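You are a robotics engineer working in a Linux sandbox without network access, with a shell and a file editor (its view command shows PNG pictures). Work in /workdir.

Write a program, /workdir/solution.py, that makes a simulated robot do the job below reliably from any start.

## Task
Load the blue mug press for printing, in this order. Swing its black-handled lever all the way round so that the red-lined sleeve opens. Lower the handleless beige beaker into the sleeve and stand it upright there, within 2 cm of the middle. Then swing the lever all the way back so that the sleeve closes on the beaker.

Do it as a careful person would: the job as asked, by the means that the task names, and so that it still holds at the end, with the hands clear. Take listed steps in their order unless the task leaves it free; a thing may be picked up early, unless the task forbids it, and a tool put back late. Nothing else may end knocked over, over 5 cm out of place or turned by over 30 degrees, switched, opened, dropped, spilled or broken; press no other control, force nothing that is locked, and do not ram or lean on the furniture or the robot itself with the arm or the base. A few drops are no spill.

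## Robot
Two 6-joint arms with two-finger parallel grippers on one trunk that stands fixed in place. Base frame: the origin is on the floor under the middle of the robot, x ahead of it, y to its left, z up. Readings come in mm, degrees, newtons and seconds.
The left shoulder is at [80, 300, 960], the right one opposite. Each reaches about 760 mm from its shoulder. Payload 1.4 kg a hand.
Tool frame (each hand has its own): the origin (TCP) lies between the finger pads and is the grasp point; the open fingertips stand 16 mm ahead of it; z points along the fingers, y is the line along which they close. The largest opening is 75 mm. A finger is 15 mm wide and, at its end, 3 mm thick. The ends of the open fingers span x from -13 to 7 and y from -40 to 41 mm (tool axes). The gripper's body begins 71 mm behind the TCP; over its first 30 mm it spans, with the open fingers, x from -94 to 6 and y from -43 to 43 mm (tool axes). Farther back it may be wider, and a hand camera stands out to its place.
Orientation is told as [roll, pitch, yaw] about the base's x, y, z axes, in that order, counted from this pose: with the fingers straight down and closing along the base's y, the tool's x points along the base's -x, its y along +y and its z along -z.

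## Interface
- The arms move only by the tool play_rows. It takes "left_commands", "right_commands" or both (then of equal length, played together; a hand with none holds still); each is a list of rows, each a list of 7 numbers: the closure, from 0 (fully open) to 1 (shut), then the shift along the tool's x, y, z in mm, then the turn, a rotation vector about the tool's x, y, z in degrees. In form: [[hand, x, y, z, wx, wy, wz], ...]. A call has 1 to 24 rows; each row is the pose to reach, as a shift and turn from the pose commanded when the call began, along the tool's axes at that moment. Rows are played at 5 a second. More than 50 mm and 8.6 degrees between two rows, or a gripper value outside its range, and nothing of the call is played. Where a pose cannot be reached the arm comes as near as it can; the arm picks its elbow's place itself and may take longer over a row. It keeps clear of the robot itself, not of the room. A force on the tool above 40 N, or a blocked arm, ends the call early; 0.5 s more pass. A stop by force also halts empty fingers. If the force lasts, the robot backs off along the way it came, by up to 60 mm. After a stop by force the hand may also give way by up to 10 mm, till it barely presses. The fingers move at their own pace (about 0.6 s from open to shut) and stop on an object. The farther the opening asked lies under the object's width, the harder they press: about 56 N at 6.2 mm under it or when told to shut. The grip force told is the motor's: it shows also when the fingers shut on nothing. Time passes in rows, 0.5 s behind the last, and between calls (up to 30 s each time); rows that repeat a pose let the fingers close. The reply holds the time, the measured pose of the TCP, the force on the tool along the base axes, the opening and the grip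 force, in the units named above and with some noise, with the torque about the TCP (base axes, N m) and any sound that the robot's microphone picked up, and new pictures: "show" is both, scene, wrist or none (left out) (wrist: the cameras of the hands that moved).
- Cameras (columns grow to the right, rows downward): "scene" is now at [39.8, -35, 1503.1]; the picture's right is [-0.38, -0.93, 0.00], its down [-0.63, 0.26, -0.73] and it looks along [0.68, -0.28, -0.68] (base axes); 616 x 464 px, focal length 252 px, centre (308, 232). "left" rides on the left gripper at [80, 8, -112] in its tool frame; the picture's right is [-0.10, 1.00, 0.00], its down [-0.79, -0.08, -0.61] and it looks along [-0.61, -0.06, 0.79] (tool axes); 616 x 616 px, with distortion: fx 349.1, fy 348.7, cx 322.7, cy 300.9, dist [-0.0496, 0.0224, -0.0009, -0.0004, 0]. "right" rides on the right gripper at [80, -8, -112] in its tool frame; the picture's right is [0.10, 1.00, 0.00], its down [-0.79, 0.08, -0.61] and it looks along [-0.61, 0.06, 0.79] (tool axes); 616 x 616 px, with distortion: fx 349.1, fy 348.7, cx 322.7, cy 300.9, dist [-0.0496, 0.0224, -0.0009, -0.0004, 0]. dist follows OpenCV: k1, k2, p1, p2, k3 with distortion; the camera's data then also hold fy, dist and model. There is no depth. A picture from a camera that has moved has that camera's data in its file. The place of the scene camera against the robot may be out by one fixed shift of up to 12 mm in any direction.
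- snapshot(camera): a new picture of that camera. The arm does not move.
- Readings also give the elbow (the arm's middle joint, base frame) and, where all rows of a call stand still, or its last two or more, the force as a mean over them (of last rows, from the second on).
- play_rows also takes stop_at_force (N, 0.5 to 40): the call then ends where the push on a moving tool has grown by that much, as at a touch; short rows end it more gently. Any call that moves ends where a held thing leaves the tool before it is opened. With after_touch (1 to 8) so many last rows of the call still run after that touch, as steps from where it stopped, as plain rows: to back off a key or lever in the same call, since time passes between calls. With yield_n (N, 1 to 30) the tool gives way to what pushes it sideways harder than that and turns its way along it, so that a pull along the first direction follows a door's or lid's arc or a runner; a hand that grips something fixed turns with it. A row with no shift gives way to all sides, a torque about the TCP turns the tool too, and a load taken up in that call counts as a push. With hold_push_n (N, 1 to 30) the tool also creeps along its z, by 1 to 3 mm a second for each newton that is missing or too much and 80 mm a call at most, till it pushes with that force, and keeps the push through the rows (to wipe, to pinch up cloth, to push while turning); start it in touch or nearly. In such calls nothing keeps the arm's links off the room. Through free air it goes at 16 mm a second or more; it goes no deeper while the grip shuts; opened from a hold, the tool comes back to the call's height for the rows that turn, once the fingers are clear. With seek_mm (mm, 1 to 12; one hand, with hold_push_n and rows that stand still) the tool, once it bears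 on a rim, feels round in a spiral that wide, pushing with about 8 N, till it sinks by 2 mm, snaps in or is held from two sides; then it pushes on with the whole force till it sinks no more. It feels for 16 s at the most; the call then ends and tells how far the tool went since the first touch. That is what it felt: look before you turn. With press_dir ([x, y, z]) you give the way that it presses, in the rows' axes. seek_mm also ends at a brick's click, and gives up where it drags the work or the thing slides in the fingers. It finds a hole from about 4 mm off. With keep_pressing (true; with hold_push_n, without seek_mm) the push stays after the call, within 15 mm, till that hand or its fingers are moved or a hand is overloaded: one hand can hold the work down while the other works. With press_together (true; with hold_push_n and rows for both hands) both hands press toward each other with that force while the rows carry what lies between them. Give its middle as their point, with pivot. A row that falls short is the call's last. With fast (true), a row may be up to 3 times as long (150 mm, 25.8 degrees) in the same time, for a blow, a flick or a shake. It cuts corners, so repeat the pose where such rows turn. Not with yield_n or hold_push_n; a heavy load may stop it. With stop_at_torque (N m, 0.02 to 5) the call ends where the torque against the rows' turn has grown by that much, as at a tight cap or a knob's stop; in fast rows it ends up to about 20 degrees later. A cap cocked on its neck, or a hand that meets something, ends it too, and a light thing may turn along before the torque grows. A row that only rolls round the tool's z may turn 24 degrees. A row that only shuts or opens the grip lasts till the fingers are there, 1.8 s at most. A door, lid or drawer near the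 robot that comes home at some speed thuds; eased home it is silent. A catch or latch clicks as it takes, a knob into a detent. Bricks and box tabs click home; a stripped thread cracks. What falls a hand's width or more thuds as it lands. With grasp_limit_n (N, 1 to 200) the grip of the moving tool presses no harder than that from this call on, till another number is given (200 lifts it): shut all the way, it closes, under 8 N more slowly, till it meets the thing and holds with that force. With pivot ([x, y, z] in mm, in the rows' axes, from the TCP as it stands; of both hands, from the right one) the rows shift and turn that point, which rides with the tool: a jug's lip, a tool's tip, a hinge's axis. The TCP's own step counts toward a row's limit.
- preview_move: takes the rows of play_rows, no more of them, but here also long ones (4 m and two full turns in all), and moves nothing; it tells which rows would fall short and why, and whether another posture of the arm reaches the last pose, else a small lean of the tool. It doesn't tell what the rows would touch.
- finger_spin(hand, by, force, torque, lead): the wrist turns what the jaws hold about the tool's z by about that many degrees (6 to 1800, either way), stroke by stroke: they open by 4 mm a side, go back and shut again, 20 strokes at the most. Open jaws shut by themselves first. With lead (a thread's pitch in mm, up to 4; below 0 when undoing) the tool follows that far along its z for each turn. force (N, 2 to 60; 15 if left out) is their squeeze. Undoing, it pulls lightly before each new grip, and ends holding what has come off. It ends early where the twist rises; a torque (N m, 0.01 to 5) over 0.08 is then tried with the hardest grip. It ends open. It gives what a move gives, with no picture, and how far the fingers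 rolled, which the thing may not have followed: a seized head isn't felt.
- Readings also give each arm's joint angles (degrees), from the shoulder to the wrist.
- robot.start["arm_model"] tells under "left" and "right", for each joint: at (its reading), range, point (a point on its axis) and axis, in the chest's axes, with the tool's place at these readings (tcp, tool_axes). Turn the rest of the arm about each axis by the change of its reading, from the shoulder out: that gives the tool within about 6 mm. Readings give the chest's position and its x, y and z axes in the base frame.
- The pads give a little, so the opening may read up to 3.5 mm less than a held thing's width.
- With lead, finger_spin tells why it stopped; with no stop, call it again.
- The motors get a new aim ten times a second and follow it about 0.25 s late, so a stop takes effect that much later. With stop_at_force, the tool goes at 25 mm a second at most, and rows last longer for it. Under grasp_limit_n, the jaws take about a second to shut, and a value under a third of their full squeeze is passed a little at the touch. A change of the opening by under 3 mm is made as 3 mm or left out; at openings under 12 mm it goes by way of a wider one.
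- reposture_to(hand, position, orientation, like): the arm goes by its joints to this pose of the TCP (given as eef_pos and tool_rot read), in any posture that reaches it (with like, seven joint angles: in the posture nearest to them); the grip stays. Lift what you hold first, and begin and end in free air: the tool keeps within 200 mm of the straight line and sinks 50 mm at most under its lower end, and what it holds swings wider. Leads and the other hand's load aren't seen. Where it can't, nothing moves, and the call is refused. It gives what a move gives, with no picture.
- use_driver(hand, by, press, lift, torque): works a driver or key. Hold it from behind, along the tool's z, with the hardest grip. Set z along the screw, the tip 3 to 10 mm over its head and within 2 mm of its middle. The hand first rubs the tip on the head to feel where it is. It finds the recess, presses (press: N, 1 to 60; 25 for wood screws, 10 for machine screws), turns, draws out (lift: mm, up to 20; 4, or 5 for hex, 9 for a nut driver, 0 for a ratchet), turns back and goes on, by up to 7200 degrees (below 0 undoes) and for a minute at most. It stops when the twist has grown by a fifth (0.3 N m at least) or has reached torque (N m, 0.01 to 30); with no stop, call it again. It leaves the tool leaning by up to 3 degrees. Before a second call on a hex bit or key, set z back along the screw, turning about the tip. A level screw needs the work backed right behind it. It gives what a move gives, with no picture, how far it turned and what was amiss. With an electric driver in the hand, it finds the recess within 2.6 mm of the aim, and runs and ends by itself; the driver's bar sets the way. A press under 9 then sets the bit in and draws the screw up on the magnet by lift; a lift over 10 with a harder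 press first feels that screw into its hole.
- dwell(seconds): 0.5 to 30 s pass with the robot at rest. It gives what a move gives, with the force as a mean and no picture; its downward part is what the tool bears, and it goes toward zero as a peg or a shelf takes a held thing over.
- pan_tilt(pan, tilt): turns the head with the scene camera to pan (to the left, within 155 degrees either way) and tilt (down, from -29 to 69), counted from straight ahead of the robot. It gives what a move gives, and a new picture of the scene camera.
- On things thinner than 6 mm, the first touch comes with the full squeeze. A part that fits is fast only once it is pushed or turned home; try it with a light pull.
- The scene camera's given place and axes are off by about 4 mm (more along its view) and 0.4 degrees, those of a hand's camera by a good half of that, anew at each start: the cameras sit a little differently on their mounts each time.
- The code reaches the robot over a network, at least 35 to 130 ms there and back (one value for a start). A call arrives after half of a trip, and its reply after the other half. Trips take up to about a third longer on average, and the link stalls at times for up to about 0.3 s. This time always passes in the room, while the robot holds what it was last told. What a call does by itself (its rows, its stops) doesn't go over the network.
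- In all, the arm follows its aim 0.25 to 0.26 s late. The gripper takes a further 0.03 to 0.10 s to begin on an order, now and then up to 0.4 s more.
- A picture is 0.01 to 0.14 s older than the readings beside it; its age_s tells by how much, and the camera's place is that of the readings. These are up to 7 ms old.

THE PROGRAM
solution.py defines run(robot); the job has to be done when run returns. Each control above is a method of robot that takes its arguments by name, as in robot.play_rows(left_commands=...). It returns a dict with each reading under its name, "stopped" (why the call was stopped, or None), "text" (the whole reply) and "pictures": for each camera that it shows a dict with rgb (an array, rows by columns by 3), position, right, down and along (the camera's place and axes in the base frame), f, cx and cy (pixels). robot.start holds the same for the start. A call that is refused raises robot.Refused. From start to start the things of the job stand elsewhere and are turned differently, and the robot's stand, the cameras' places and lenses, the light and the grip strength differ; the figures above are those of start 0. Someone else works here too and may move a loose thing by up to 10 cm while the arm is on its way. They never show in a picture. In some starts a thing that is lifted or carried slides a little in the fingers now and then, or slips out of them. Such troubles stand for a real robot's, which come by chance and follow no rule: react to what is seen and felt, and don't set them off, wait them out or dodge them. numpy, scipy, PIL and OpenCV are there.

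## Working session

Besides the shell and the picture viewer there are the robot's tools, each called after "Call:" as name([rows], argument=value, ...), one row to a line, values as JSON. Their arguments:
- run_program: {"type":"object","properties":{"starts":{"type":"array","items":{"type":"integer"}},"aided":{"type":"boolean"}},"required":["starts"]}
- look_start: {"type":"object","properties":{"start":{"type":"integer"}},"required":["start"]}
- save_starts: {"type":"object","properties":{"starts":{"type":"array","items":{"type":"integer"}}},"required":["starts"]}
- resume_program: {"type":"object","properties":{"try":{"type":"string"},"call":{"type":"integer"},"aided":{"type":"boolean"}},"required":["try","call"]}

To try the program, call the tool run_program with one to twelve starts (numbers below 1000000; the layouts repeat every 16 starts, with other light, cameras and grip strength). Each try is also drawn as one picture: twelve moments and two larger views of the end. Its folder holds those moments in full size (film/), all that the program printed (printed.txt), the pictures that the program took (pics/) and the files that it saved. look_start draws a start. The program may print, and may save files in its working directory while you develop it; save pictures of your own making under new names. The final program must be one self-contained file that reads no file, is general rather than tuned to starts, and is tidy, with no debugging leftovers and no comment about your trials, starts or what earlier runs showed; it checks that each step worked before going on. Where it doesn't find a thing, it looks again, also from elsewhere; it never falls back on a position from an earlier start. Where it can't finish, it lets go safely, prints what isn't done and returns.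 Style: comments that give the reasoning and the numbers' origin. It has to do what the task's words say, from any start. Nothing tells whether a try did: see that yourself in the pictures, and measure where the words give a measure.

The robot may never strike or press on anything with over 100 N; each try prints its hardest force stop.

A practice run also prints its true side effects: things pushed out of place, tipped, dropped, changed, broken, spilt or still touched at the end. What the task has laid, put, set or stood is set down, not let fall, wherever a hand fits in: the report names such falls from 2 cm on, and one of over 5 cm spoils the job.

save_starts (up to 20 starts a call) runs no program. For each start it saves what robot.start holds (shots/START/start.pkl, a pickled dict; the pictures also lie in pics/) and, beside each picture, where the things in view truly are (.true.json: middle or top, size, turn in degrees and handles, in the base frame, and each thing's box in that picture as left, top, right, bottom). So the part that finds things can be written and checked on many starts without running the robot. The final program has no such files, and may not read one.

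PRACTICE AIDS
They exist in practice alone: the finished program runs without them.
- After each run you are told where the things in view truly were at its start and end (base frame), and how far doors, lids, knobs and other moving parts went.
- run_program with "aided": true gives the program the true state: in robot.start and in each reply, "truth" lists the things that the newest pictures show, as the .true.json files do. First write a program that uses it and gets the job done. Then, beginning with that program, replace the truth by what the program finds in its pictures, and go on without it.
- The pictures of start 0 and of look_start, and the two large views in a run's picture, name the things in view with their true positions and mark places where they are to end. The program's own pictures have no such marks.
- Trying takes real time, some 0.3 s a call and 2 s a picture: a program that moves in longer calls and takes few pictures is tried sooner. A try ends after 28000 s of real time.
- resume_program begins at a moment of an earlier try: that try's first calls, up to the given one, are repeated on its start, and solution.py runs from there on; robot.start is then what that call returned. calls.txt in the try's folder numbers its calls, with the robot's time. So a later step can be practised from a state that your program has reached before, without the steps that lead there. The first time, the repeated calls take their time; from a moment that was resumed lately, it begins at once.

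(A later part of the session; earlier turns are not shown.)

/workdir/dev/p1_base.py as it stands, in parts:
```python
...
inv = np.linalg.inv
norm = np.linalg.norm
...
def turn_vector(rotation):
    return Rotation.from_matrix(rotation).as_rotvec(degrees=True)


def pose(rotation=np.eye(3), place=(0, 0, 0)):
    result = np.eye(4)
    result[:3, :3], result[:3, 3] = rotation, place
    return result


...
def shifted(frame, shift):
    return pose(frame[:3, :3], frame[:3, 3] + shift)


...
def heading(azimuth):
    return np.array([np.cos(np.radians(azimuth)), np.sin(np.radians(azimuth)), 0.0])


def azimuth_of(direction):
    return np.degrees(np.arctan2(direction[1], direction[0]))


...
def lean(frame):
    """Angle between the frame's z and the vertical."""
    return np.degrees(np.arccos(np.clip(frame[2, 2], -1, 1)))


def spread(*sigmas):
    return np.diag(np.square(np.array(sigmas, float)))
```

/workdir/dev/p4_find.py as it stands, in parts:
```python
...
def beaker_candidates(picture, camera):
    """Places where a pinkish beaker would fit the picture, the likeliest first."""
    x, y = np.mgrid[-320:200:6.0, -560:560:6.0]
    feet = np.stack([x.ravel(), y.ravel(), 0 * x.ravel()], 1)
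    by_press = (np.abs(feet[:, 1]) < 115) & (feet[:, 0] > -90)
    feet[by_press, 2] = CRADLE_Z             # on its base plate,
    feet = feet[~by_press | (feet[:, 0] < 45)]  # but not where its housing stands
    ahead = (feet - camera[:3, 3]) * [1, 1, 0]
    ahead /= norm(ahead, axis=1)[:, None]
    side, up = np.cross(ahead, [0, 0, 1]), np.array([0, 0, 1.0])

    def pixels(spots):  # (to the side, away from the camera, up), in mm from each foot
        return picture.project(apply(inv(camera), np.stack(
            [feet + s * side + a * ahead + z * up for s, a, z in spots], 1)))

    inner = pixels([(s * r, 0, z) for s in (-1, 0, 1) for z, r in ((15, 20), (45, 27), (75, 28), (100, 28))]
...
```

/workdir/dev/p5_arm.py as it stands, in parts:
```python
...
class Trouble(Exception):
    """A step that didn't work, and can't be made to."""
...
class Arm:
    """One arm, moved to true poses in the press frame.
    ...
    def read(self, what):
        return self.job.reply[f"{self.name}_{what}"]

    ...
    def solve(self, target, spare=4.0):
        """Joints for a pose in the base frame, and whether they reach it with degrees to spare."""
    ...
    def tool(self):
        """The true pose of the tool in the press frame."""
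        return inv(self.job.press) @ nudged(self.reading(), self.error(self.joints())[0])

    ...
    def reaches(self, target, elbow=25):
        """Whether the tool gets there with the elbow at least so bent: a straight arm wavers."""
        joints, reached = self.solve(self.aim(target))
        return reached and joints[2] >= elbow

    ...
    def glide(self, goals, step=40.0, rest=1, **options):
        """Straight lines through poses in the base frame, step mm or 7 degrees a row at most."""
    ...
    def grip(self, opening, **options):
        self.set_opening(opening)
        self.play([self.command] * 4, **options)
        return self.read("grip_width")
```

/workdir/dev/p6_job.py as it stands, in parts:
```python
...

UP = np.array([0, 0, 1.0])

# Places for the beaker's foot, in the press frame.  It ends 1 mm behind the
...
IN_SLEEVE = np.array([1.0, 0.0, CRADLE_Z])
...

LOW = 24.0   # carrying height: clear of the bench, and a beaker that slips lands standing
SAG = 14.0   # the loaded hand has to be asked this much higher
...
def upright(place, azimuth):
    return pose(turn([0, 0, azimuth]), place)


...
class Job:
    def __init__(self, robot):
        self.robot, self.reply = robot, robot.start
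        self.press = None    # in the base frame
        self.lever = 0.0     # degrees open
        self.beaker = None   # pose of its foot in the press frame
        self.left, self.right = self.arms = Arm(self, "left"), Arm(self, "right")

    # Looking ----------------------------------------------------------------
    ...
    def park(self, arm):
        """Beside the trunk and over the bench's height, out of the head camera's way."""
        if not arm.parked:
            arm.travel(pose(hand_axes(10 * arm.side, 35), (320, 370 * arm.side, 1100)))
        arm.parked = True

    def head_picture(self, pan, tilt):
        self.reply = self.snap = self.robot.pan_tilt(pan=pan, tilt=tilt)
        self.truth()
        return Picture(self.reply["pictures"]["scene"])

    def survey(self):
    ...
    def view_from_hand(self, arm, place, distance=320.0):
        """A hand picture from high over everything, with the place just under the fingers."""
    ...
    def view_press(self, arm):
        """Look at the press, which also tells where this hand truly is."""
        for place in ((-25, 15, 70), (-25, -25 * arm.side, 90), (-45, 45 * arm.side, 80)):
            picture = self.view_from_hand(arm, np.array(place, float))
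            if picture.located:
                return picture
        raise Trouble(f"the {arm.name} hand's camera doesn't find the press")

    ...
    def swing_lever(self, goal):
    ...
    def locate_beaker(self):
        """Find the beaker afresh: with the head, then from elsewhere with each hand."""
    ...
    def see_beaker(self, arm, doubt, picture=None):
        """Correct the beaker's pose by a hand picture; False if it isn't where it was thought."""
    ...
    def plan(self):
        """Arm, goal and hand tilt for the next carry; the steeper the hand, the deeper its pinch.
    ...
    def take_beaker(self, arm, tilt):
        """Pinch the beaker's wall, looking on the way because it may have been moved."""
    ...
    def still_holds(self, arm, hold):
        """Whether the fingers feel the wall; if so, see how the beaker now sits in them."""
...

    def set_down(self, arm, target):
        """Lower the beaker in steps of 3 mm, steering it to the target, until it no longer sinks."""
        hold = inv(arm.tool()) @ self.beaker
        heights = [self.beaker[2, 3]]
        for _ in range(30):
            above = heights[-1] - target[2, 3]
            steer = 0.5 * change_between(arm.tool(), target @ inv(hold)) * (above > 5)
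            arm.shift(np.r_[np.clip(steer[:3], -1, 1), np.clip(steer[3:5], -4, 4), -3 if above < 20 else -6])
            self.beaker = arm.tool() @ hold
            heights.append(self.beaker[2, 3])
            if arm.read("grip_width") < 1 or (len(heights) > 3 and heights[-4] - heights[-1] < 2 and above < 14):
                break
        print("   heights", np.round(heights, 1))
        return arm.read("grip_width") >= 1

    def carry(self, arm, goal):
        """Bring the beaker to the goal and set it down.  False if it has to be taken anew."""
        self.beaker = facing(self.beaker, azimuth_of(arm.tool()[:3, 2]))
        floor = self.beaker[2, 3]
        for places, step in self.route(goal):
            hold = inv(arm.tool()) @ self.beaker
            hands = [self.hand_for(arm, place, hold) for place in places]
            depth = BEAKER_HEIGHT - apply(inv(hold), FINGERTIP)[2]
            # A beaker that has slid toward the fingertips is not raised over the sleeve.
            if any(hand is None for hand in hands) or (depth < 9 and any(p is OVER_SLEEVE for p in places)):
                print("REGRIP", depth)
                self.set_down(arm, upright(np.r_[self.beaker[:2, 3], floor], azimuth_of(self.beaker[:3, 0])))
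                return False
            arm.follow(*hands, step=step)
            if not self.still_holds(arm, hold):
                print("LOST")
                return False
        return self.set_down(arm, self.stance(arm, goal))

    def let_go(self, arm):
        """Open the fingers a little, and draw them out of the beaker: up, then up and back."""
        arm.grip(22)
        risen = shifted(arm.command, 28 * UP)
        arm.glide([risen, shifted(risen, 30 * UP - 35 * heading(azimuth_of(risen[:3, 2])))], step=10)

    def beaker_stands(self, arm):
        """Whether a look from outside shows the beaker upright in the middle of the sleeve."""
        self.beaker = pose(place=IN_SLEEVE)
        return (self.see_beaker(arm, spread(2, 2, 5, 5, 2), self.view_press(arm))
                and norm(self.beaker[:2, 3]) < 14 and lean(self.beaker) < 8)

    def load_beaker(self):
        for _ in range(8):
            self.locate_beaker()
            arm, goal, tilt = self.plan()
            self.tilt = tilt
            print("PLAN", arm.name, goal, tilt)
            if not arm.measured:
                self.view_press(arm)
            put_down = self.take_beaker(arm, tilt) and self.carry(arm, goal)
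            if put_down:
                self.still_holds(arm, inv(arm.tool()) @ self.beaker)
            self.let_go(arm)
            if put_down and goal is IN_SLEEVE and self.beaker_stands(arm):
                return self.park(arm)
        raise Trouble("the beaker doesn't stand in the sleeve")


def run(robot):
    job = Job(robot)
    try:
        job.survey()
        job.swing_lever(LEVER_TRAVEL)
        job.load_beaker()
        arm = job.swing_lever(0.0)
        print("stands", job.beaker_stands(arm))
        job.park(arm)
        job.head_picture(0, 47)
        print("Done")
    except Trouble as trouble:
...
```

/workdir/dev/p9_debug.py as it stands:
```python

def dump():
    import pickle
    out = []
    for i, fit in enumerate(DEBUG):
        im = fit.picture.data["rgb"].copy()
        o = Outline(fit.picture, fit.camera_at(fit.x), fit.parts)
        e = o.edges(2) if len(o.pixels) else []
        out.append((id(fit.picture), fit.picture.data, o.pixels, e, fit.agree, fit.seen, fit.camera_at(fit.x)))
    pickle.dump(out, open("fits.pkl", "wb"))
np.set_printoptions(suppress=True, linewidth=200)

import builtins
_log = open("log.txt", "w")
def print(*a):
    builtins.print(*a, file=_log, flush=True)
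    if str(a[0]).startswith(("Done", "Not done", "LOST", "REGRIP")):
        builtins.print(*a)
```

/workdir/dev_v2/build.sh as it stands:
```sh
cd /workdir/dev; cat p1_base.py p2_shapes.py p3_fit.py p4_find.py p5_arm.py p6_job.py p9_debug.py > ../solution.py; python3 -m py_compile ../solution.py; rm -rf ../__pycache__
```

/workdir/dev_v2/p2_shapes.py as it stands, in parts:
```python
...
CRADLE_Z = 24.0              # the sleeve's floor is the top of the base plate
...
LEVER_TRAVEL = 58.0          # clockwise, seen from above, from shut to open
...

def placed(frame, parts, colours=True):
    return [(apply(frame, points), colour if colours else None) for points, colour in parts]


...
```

View /workdir/runs/018_start12/film.png

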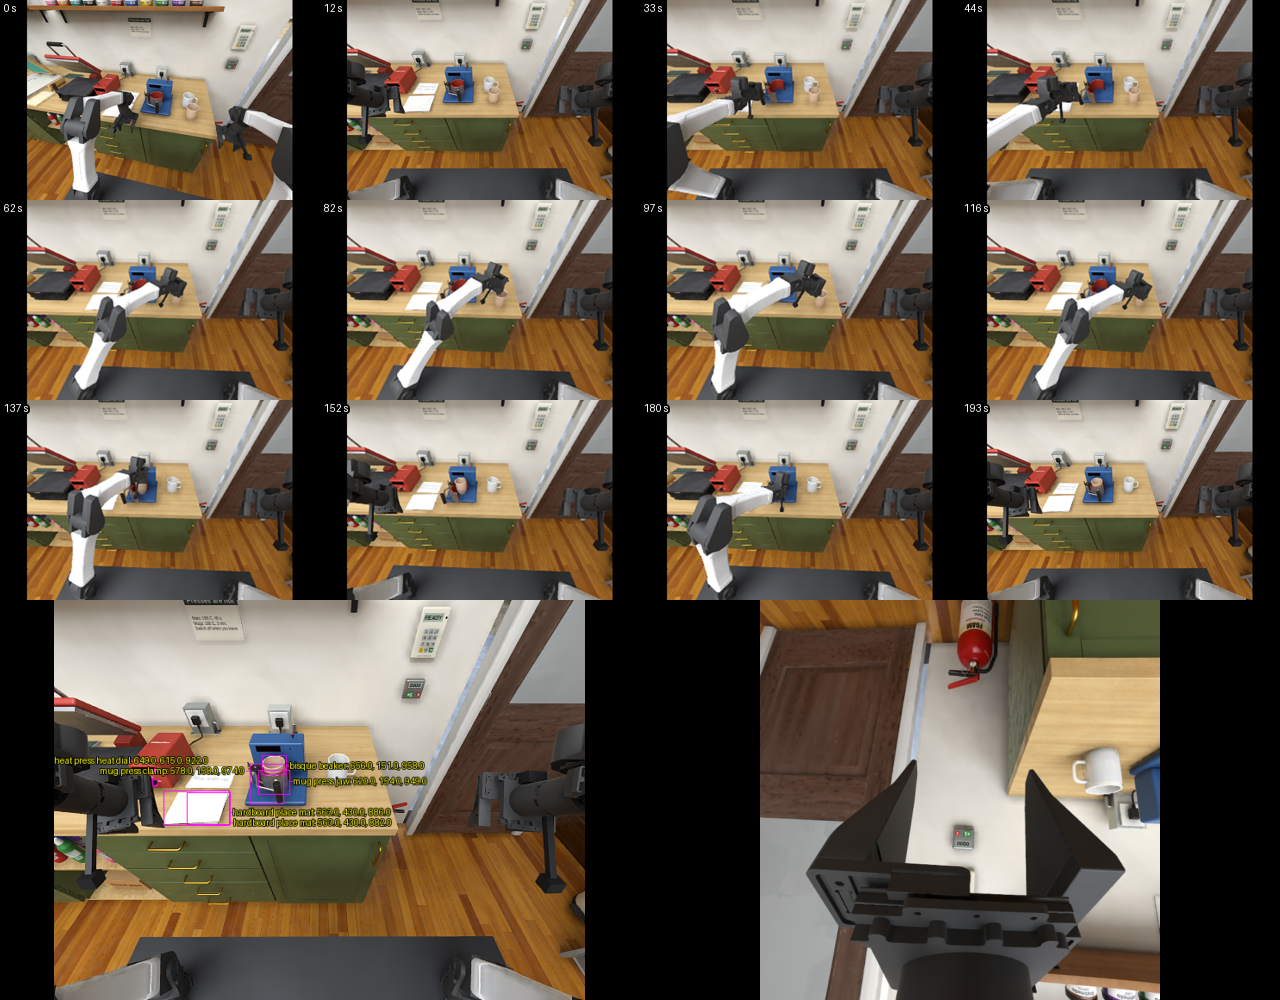

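```bash
cd /workdir; sed -n 88,104p runs/018_start12/log.txt | cut -c1-260; echo; grep -n "width\|PLAN\|LOST\|heights\|hold \|beaker at\|not seen" runs/018_start75/log.txt; echo;  sed -n 143,190p runs/018_start12/log.txt | cut -c1-230
```

```text
      TRUE mug press clamp [560.0, 237.0, 974.0] None 0.0
      TRUE bisque beaker [593.0, -104.0, 933.0] 0 None
   pinch miss [ 0.1 -0.2 -0.1  2.3  0.9 -2.3]
   left t 76.8 n 2 at [ -74.2 -283.   107.7] lag [-0.7 -0.6  0.4 -1.  -0.5  5.8] q [ 44.7  54.7  40.6  22.9 109.6   8.5] dq [ 0.2 -0.9  0.9 -0.8  0.4  0.4] F [-6.4, 6.8, -1.5] [-0.05, -0.01, 0.03] w 27.5 0.0  
   left t 78.3 n 4 at [ -73.5 -282.2  108. ] lag [-0.3 -0.8  0.3 -0.3  0.3  6.1] q [ 44.6  54.7  40.6  22.9 109.6   8. ] dq [ 0.1 -0.8  0.7 -0.7  0.5 -0.1] F [-5.6, 4.7, 0.5] [-0.02, 0.03, -0.01] w 3.0 52.1  
   width 3.0
   left t 81.5 n 11 at [ -86.3 -276.2  133.5] lag [ 0.5  0.7  0.3 -3.1 -1.5 -6.5] q [38.9 52.3 37.  30.7 81.2 -8.2] dq [ 0.4 -0.2  1.2 -0.2  0.6  0.4] F [-0.6, -0.3, -0.4] [0.0, -0.04, -0.01] w 0.0 40.6 stopped in row 11 (left hand): the held thing left the to
LOST
   left t 83.1 n 4 at [ -86.8 -276.3  137.5] lag [-0.1 -0.2 -0.1 -0.6 -0.1  4. ] q [38.9 52.3 36.3 31.2 81.2 -8.2] dq [ 0.  -0.  -0.7  0.6 -0.1 -0. ] F [-0.7, 1.7, -0.3] [-0.02, 0.01, 0.02] w 21.9 0.0  
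   left t 84.2 n 12 at [ -87.5 -275.4  152.1] lag [  0.5   0.7  -0.1  21.8 -25.6 -39.5] q [38.9 60.7 15.6 44.6 81.2 -8.2] dq [  0.7  15.4 -20.1   5.5   0.5   0.3] F [-1.7, -0.2, -0.2] [-0.02, 0.02, -0.02] w 21.9 0.1  [('left hand out of reach, approached as fa
   left t 89.6 n 24 at [-325.3  217.6  210. ] lag [-0.5 -1.1 -0.4  2.9 -0.1 -1.4] q [-16.9 -17.8  96.2  65.8  85.2  -5.5] dq [-0.4 -0.4  1.1 -1.5 -1.1 -0.2] F [1.9, 0.0, 1.2] [-0.01, -0.03, 0.03] w 21.9 0.1  
   left t 90.5 n 2 at [-325.3  217.6  210. ] lag [-0.5 -1.1 -0.4  2.9 -0.1 -1.4] q [-16.9 -17.8  96.2  65.8  85.2  -5.5] dq [-0.4 -0.4  1.1 -1.5 -1.1 -0.2] F [2.4, 0.4, 2.5] [-0.02, -0.03, -0.04] w 21.9 0.1  
      TRUE mug press clamp [560.0, 237.0, 974.0] None 0.0
      TRUE bisque beaker [563.0, -125.0, 933.0] 0 None
      not pink 0.01
      not pink 0.009
beaker at [ -84.7 -277.5    0.5]

47:beaker at [ -40.7 -225.7   -0.6]
48:PLAN right [-100. -160.    0.] 48
56:   beaker not seen 47 69
67:beaker at [-112.8 -159.    -0.4]
68:PLAN left [ 1.  0. 24.] 58
89:   width 6.1
101:   width 2.7
119:   width 3.0
125:   hold [ 1.6 -0.  -0.1 -0.4  1.7  1.1]
131:   hold [ 1.9  0.2 -0.5 -0.4  1.7  0.9]
137:   hold [ 1.9 -0.1 -0.5 -0.6  1.7  1. ]
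146:   heights [38.3 35.5 34.5 33.9 28.5 26.8 26.2 26.  25.8]
151:   hold [ 1.8  0.1 -0.6 -0.5  1.7  0.9]

   width 3.0
   left t 119.5 n 9 at [-115.4 -291.6  128.5] lag [ 1.   0.9 -0.1 -1.9  4.6 -7.2] q [41.4 48.1 45.3 27.5 80.6 -8.1] dq [-0.2 -0.5  1.4  0.4 -0.2 -0.3] F [-5.9, 4.8, -4.7] [-0.06, -0.06, -0.07] w 3.0 51.9  
   look left 0/0 err [-0.1  3.5  1.5 13.8 11.1 -3.6] new [0. 0. 0. 0. 0. 0.] sd [0.8 0.8 0.6 5.1 4.  5.1] 
   beaker 112 127 foot [ -93.4 -271.2   23.3] lean 2.3 x [-0.7  1.2  1.7 -0.3  0.4]
      TRUE mug press clamp [560.0, 237.0, 974.0] None 0.0
      TRUE bisque beaker [558.0, -122.0, 951.0] 4 None
   hold [ 1.3 -0.5 -0.1  0.6 -0.7  1.5]
   left t 122.9 n 13 at [-125.7 -188.1  115.3] lag [  1.6   2.6  -0.1  -4.5   1.1 -20. ] q [34.9 27.  82.6 11.8 82.6 -8.4] dq [ 0.1  1.1  0.6  1.2 -0.   0.2] F [4.3, -3.7, -0.5] [0.04, 0.07, -0.03] w 3.0 52.1  
   look left 0/0 err [-0.6  3.4  1.5 13.2 10.7 -3.1] new [0. 0. 0. 0. 0. 0.] sd [0.7 0.8 0.6 4.4 3.6 4.8] 
   beaker 109 126 foot [-106.2 -162.5   10.6] lean 2.1 x [-0.   0.4  1.1 -1.1  0.3]
      TRUE mug press clamp [560.0, 237.0, 974.0] None 0.0
      TRUE bisque beaker [544.0, -17.0, 939.0] 4 None
   hold [ 1.6 -0.7 -0.2  0.3 -0.8  1.6]
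   left t 127.2 n 17 at [-22.2 -40.2 145.9] lag [  0.8   3.1  -0.2  -4.4  -0.7 -20.4] q [ 21.3  31.8  69.3  19.  100.    2.5] dq [ 0.1  1.   0.6  1.6 -0.3  0.3] F [4.8, -2.9, -0.6] [-0.01, 0.04, 0.01] w 3.0 52.0  
   look left 59/59 err [-1.4  2.8  1.2 13.1  6.1 -5.9] new [ 0.2  0.4 -0.2 -0.1 -4.6 -2.4] sd [0.7 0.7 0.6 3.  3.1 4.8] 
   beaker 102 126 foot [-18.5 -12.8  38.9] lean 1.1 x [-0.   0.3  0.6 -4.7 -1.6]
      TRUE mug press clamp [560.0, 237.0, 974.0] None 0.0
      TRUE bisque beaker [634.0, 138.0, 971.0] 2 None
   hold [ 1.8 -0.5 -0.6  0.6 -0.8  1.5]
   left t 129.6 n 7 at [ -6.3 -33.5 153.6] lag [-0.2  2.   0.2 -6.9 -0.6 -8.8] q [19.7 33.5 65.7 19.  99.2  1.3] dq [ 0.2 -0.5  1.2  1.2 -0.   0.9] F [-5.2, 1.5, -2.7] [-0.08, -0.03, 0.05] w 2.4 51.8  
   look left 45/45 err [-1.6  2.8  1.1 13.   6.1 -4.8] new [-0.   0.  -0.1 -0.2 -0.1  1.2] sd [0.3 0.5 0.4 1.1 1.4 1.4] 
   beaker 110 117 foot [-1.4 -2.4 43.2] lean 1.4 x [-0.5  1.1  1.3 -0.2 -5. ]
      TRUE mug press clamp [560.0, 237.0, 974.0] None 0.0
      TRUE bisque beaker [651.0, 148.0, 975.0] 2 None
   hold [ 2.4 -1.4 -0.9  0.3 -1.1  7.9]
   left t 131.0 n 2 at [ -4.2 -33.2 153.5] lag [-0.3  1.7  0.1 -5.7 -0.2 -6.7] q [19.6 34.  65.3 18.7 99.   0.5] dq [ 0.1 -0.4  0.9  1.1 -0.2  0.8] F [0.6, -0.5, -1.0] [-0.08, 0.09, 0.04] w 2.4 52.1  
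   left t 131.9 n 2 at [ -4.5 -33.7 152.1] lag [-0.5  1.6 -0.1 -6.  -0.4 -5.1] q [19.6 34.  65.4 18.6 99.   0.3] dq [ 0.  -0.6  0.9  1.1 -0.5  0.9] F [1.6, -0.7, 0.3] [-0.08, 0.1, -0.01] w 2.4 52.2  
   left t 132.9 n 2 at [ -4.  -33.3 150.1] lag [-0.6  1.4 -0.1 -5.5  0.  -4.1] q [19.6 34.1 65.7 18.3 99.   0. ] dq [-0.1 -0.6  0.9  1.  -0.7  0.8] F [0.6, -0.1, 1.0] [-0.08, 0.09, -0.02] w 2.4 51.9  
   left t 133.8 n 2 at [ -4.3 -33.1 148.1] lag [-0.6  1.5 -0.  -5.6  0.3 -3.1] q [19.7 34.3 65.7 18.5 99.3  0.1] dq [-0.1 -0.5  0.5  1.5 -0.6  0.9] F [-2.1, 0.4, -1.2] [-0.1, 0.06, -0.01] w 2.4 52.0  
   left t 134.8 n 2 at [ -4.4 -34.  142. ] lag [-0.4  1.8 -0.3 -5.6 -0.3 -6.2] q [19.8 34.5 66.5 17.7 99.3 -0.2] dq [-0.  -0.3  0.5  1.5 -0.7  0.7] F [-4.0, 0.4, -2.0] [-0.08, 0.08, -0.01] w 2.4 52.5  
   left t 135.7 n 2 at [ -4.1 -33.2 138.6] lag [-0.3  2.2 -0.3 -5.3  0.3 -6.6] q [19.7 34.5 67.2 17.3 99.3 -0.2] dq [-0.1 -0.  -0.1  2.1 -0.8  0.7] F [1.8, -0.3, 0.3] [0.0, 0.1, -0.07] w 2.4 52.5  
   left t 136.6 n 2 at [ -3.  -33.9 136.5] lag [-0.4  1.7 -0.3 -4.3 -0.4 -5.6] q [19.7 34.5 67.8 16.1 99.3 -0.2] dq [-0.1 -0.1  0.1  1.5 -0.8  0.7] F [-1.3, 0.1, -0.1] [-0.05, 0.03, 0.02] w 2.4 51.6  
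   left t 137.6 n 2 at [ -2.8 -33.9 136.2] lag [-0.5  1.5 -0.3 -4.1 -0.4 -2.9] q [19.7 34.5 68.2 15.7 99.3 -0.2] dq [-0.1 -0.1 -0.2  1.7 -0.8  0.7] F [-2.2, -0.1, -0.1] [-0.04, 0.06, 0.01] w 2.4 52.2  
   left t 138.5 n 2 at [ -2.8 -34.1 136.1] lag [-0.5  1.4 -0.3 -4.1 -0.6  0.1] q [19.7 34.4 68.4 15.4 99.3 -0.2] dq [-0.1 -0.2 -0.7  2.2 -0.8  0.7] F [4.3, -1.2, 3.6] [-0.03, 0.16, 0.04] w 2.7 52.0  
   left t 139.5 n 2 at [ -2.7 -33.7 135.7] lag [-0.6  1.  -0.2 -4.1 -0.2  2.7] q [19.8 34.1 69.2 14.5 99.5 -0.2] dq [-0.1 -0.5 -0.5  1.8 -0.7  0.7] F [2.9, -1.8, 4.2] [0.05, 0.17, 0.08] w 2.7 51.5  
   heights [43.2 42.6 41.3 39.4 37.5 31.6 28.2 26.  25.7 25.7 25.2]
   look left 71/73 err [-1.6  2.8  1.1 13.   6.8 -4.6] new [-0.  -0.   0.1 -0.   0.5  0.8] sd [0.3 0.5 0.4 1.1 1.3 1.3] 
   beaker 89 94 foot [ 3.5  0.7 26. ] lean 0.5 x [0.3 0.3 1.5 0.4 1.8]
      TRUE mug press clamp [560.0, 237.0, 974.0] None 0.0
      TRUE bisque beaker [656.0, 151.0, 958.0] 1 None
   hold [ 2.1 -1.7 -0.9  0.3 -1.1  7.8]
   left t 141.5 n 4 at [  0.8 -32.9 139.6] lag [-0.8 -0.3  0.2 -0.7 -0.9  4.9] q [ 19.9  34.1  69.7  12.7 100.   -0.2] dq [ 0.  -0.4 -0.1  0.1 -0.1  0.7] F [2.1, -1.4, 2.2] [-0.01, 0.13, -0.01] w 21.6 0.2  
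   left t 144.4 n 12 at [-28.7 -27.6 192.5] lag [-0.7 -0.6  0.2  4.  -0.5  0.1] q [ 20.5  27.   68.8  20.5 100.6  -0.2] dq [-0.2  0.4 -0.1 -1.  -0.2  0.4] F [5.6, -2.4, 2.3] [-0.07, -0.04, -0.05] w 21.6 0.0  
   left t 148.0 n 15 at [-138.6   32.1  226.2] lag [-0.4 -0.5  0.2  1.5 -0.5 -2.7] q [15.4 26.  45.7 69.6 91.9 -0.2] dq [-0.  -1.   2.6 -2.1 -0.   0.3] F [1.3, -0.6, -0.2] [0.05, -0.05, 0.02] w 21.6 0.0  
   look left 99/107 err [-1.2  2.7  2.2 10.2  6.8 -0. ] new [ 0.1  0.1 -0.  -0.2 -2.1  0.6] sd [0.4 0.4 0.4 1.9 1.9 1.9] 
   beaker 99 109 foot [ 4.8  1.5 27. ] lean 1.7 x [-0.4 -1.6  1.4  1.6  3.2]
      TRUE mug press clamp [560.0, 237.0, 974.0] None 0.0
      TRUE bisque beaker [655.0, 151.0, 958.0] 0 None
```

```bash
cd /workdir; cp -r dev dev_v3; cd dev; python3 - <<'EOF'
s=open('p6_job.py').read()
a=s.index('    def let_go(self, arm):')
s=s[:a]+'''    def let_go(self, arm):
        """Open the fingers a little and draw them out of the beaker: as straight up as the arm reaches."""
        arm.grip(22)
        back = -heading(azimuth_of(arm.command[:3, 2]))
        for drawn in (0, 15, 30, 45):
            risen = shifted(arm.command, 28 * UP + drawn * back)
            if arm.solve(risen)[1]:
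                break
        arm.glide([risen, shifted(risen, 30 * UP + 35 * back)], step=10)

    def beaker_stands(self, arm):
        """Whether the beaker is seen upright in the sleeve, well within the 2 cm asked."""
        for place in PRESS_VIEWS:
            self.beaker = pose(place=IN_SLEEVE)
            picture = self.view_from_hand(arm, place)
            if picture.located and self.see_beaker(arm, spread(2, 2, 5, 5, 2), picture):
                return norm(self.beaker[:2, 3]) < 14 and lean(self.beaker) < 8
        return False

    def load_beaker(self):
        """Take and carry the beaker, anew whenever it was moved, slipped or had to be put down."""
        for _ in range(8):
            self.locate_beaker()
            arm, goal, tilt = self.plan()
            self.tilt = tilt
            print("PLAN", arm.name, goal, tilt)
            if not arm.measured:
                self.view_press(arm)
            put_down = self.take_beaker(arm, tilt) and self.carry(arm, goal)
            if put_down:
                self.still_holds(arm, inv(arm.tool()) @ self.beaker)
            self.let_go(arm)
            if put_down and goal is IN_SLEEVE and self.beaker_stands(arm):
                return self.park(arm)
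        raise Trouble("the beaker doesn't come to stand in the sleeve")

    # The whole ----------------------------------------------------------------

    def work(self):
        self.survey()
        for _ in range(2):
            self.to_do = STEPS
            self.swing_lever(LEVER_TRAVEL)
            self.to_do = STEPS[1:]
            self.load_beaker()
            self.to_do = STEPS[2:]
            if self.beaker_stands(self.swing_lever(0.0)):
                return
        raise Trouble("the beaker isn't seen upright in the closed sleeve")

    def withdraw(self):
        """Put down what a hand still holds, and take both hands away."""
        for arm in self.arms:
            if arm.loaded:
                self.set_down(arm, self.below())
            if arm.closure > 0.9:
                self.let_go(arm)
            self.park(arm)


def run(robot):
    job = Job(robot)
    try:
        job.work()
        print("Done: the beaker stands in the closed sleeve.")
    except (Trouble, robot.Refused) as trouble:
        print(f"Not done: {', '.join(job.to_do)} ({trouble}).")
    try:
        job.withdraw()
    except robot.Refused as refusal:
        print(f"Not done: take the hands away ({refusal}).")
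    job.head_picture(0, 47)
    dump()
'''
s=s.replace('''UP = np.array([0, 0, 1.0])
''','''STEPS = ("open the sleeve", "stand the beaker in the sleeve", "close the sleeve on it")
UP = np.array([0, 0, 1.0])
''')
s=s.replace('''LOW = 24.0 ''','''PRESS_VIEWS = np.array([[-25.0, 15, 70], [-25, -25, 90], [-45, 45, 80]])  # what a hand looks at

LOW = 24.0 ''')
s=s.replace('''        for place in ((-25, 15, 70), (-25, -25 * arm.side, 90), (-45, 45 * arm.side, 80)):
            picture = self.view_from_hand(arm, np.array(place, float))
''','''        for place in PRESS_VIEWS:
            picture = self.view_from_hand(arm, place)
''')
s=s.replace('''        self.beaker = None   # pose of its foot in the press frame
''','''        self.beaker = None   # pose of its foot in the press frame
        self.to_do = STEPS
''')
s=s.replace('''        floor = self.beaker[2, 3]
''','')
s=s.replace('''self.set_down(arm, upright(np.r_[self.beaker[:2, 3], floor], azimuth_of(self.beaker[:3, 0])))''','''self.set_down(arm, self.below())''')
s=s.replace('''    def set_down(self, arm, target):''','''    def below(self):
        """The beaker upright on the bench or the base plate, straight under where it is."""
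        foot = self.beaker[:3, 3]
        return upright(np.r_[foot[:2], floor_at(foot)], azimuth_of(self.beaker[:3, 0]))

    def set_down(self, arm, target):''')
open('p6_job.py','w').write(s)

s=open('p2_shapes.py').read()
s=s.replace('''def placed(frame''','''def floor_at(places):
    """Height of what a beaker stands on there: the press's base plate, or the bench."""
    return CRADLE_Z * ((np.abs(places[..., 1]) < 115) & (places[..., 0] > -90))


def placed(frame''')
open('p2_shapes.py','w').write(s)
s=open('p4_find.py').read()
s=s.replace('''    by_press = (np.abs(feet[:, 1]) < 115) & (feet[:, 0] > -90)
    feet[by_press, 2] = CRADLE_Z             # on its base plate,
    feet = feet[~by_press | (feet[:, 0] < 45)]  # but not where its housing stands
''','''    feet[:, 2] = floor_at(feet)
    feet = feet[(feet[:, 2] == 0) | (feet[:, 0] < 45)]  # not where the press's housing stands
''')
open('p4_find.py','w').write(s)
open('p8_drop.py','w').write('''
# practice only: let the beaker go in the high sweep
_play = Arm.play
_state = {"done": False}
def _dropping(self, poses, **options):
    if self.loaded and not _state["done"]:
        z = [(inv(self.job.press) @ p)[2, 3] for p in poses]
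        if max(z) - z[0] > 70:
            _state["done"] = True
            rng = np.random.default_rng(int(self.job.robot.start["pictures"]["scene"]["rgb"].sum()))
            k = int(rng.integers(DROP_FROM, min(DROP_TO, len(poses) - 2)))
            print("LOST forced at row", k, "of", len(poses), (inv(self.job.press) @ poses[k])[:3, 3].round())
            part = poses[:k + 3]
            steps = [inv(self.command) @ t for t in part]
            rows = [[float(v) for v in (1.0 if i < k else 0.8, *s[:3, 3], *turn_vector(s[:3, :3]))] for i, s in enumerate(steps)]
            self.job.reply = self.job.robot.play_rows(**{f"{self.name}_commands": rows})
            self.command = part[-1]
            self.job.robot.dwell(seconds=1.0)
            return _play(self, [self.command] * 4) and False
    return _play(self, poses, **options)
Arm.play = _dropping
DROP_FROM, DROP_TO = 2, 14
''')
open('build.sh','w').write('cd /workdir/dev; cat p1_base.py p2_shapes.py p3_fit.py p4_find.py p5_arm.py p6_job.py p9_debug.py $1 > ../solution.py; python3 -m py_compile ../solution.py; rm -rf ../__pycache__\n')
EOF
sh build.sh p8_drop.py; tail -5 ../solution.py
```

```text
            self.job.robot.dwell(seconds=1.0)
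            return _play(self, [self.command] * 4) and False
    return _play(self, poses, **options)
Arm.play = _dropping
DROP_FROM, DROP_TO = 2, 14
```

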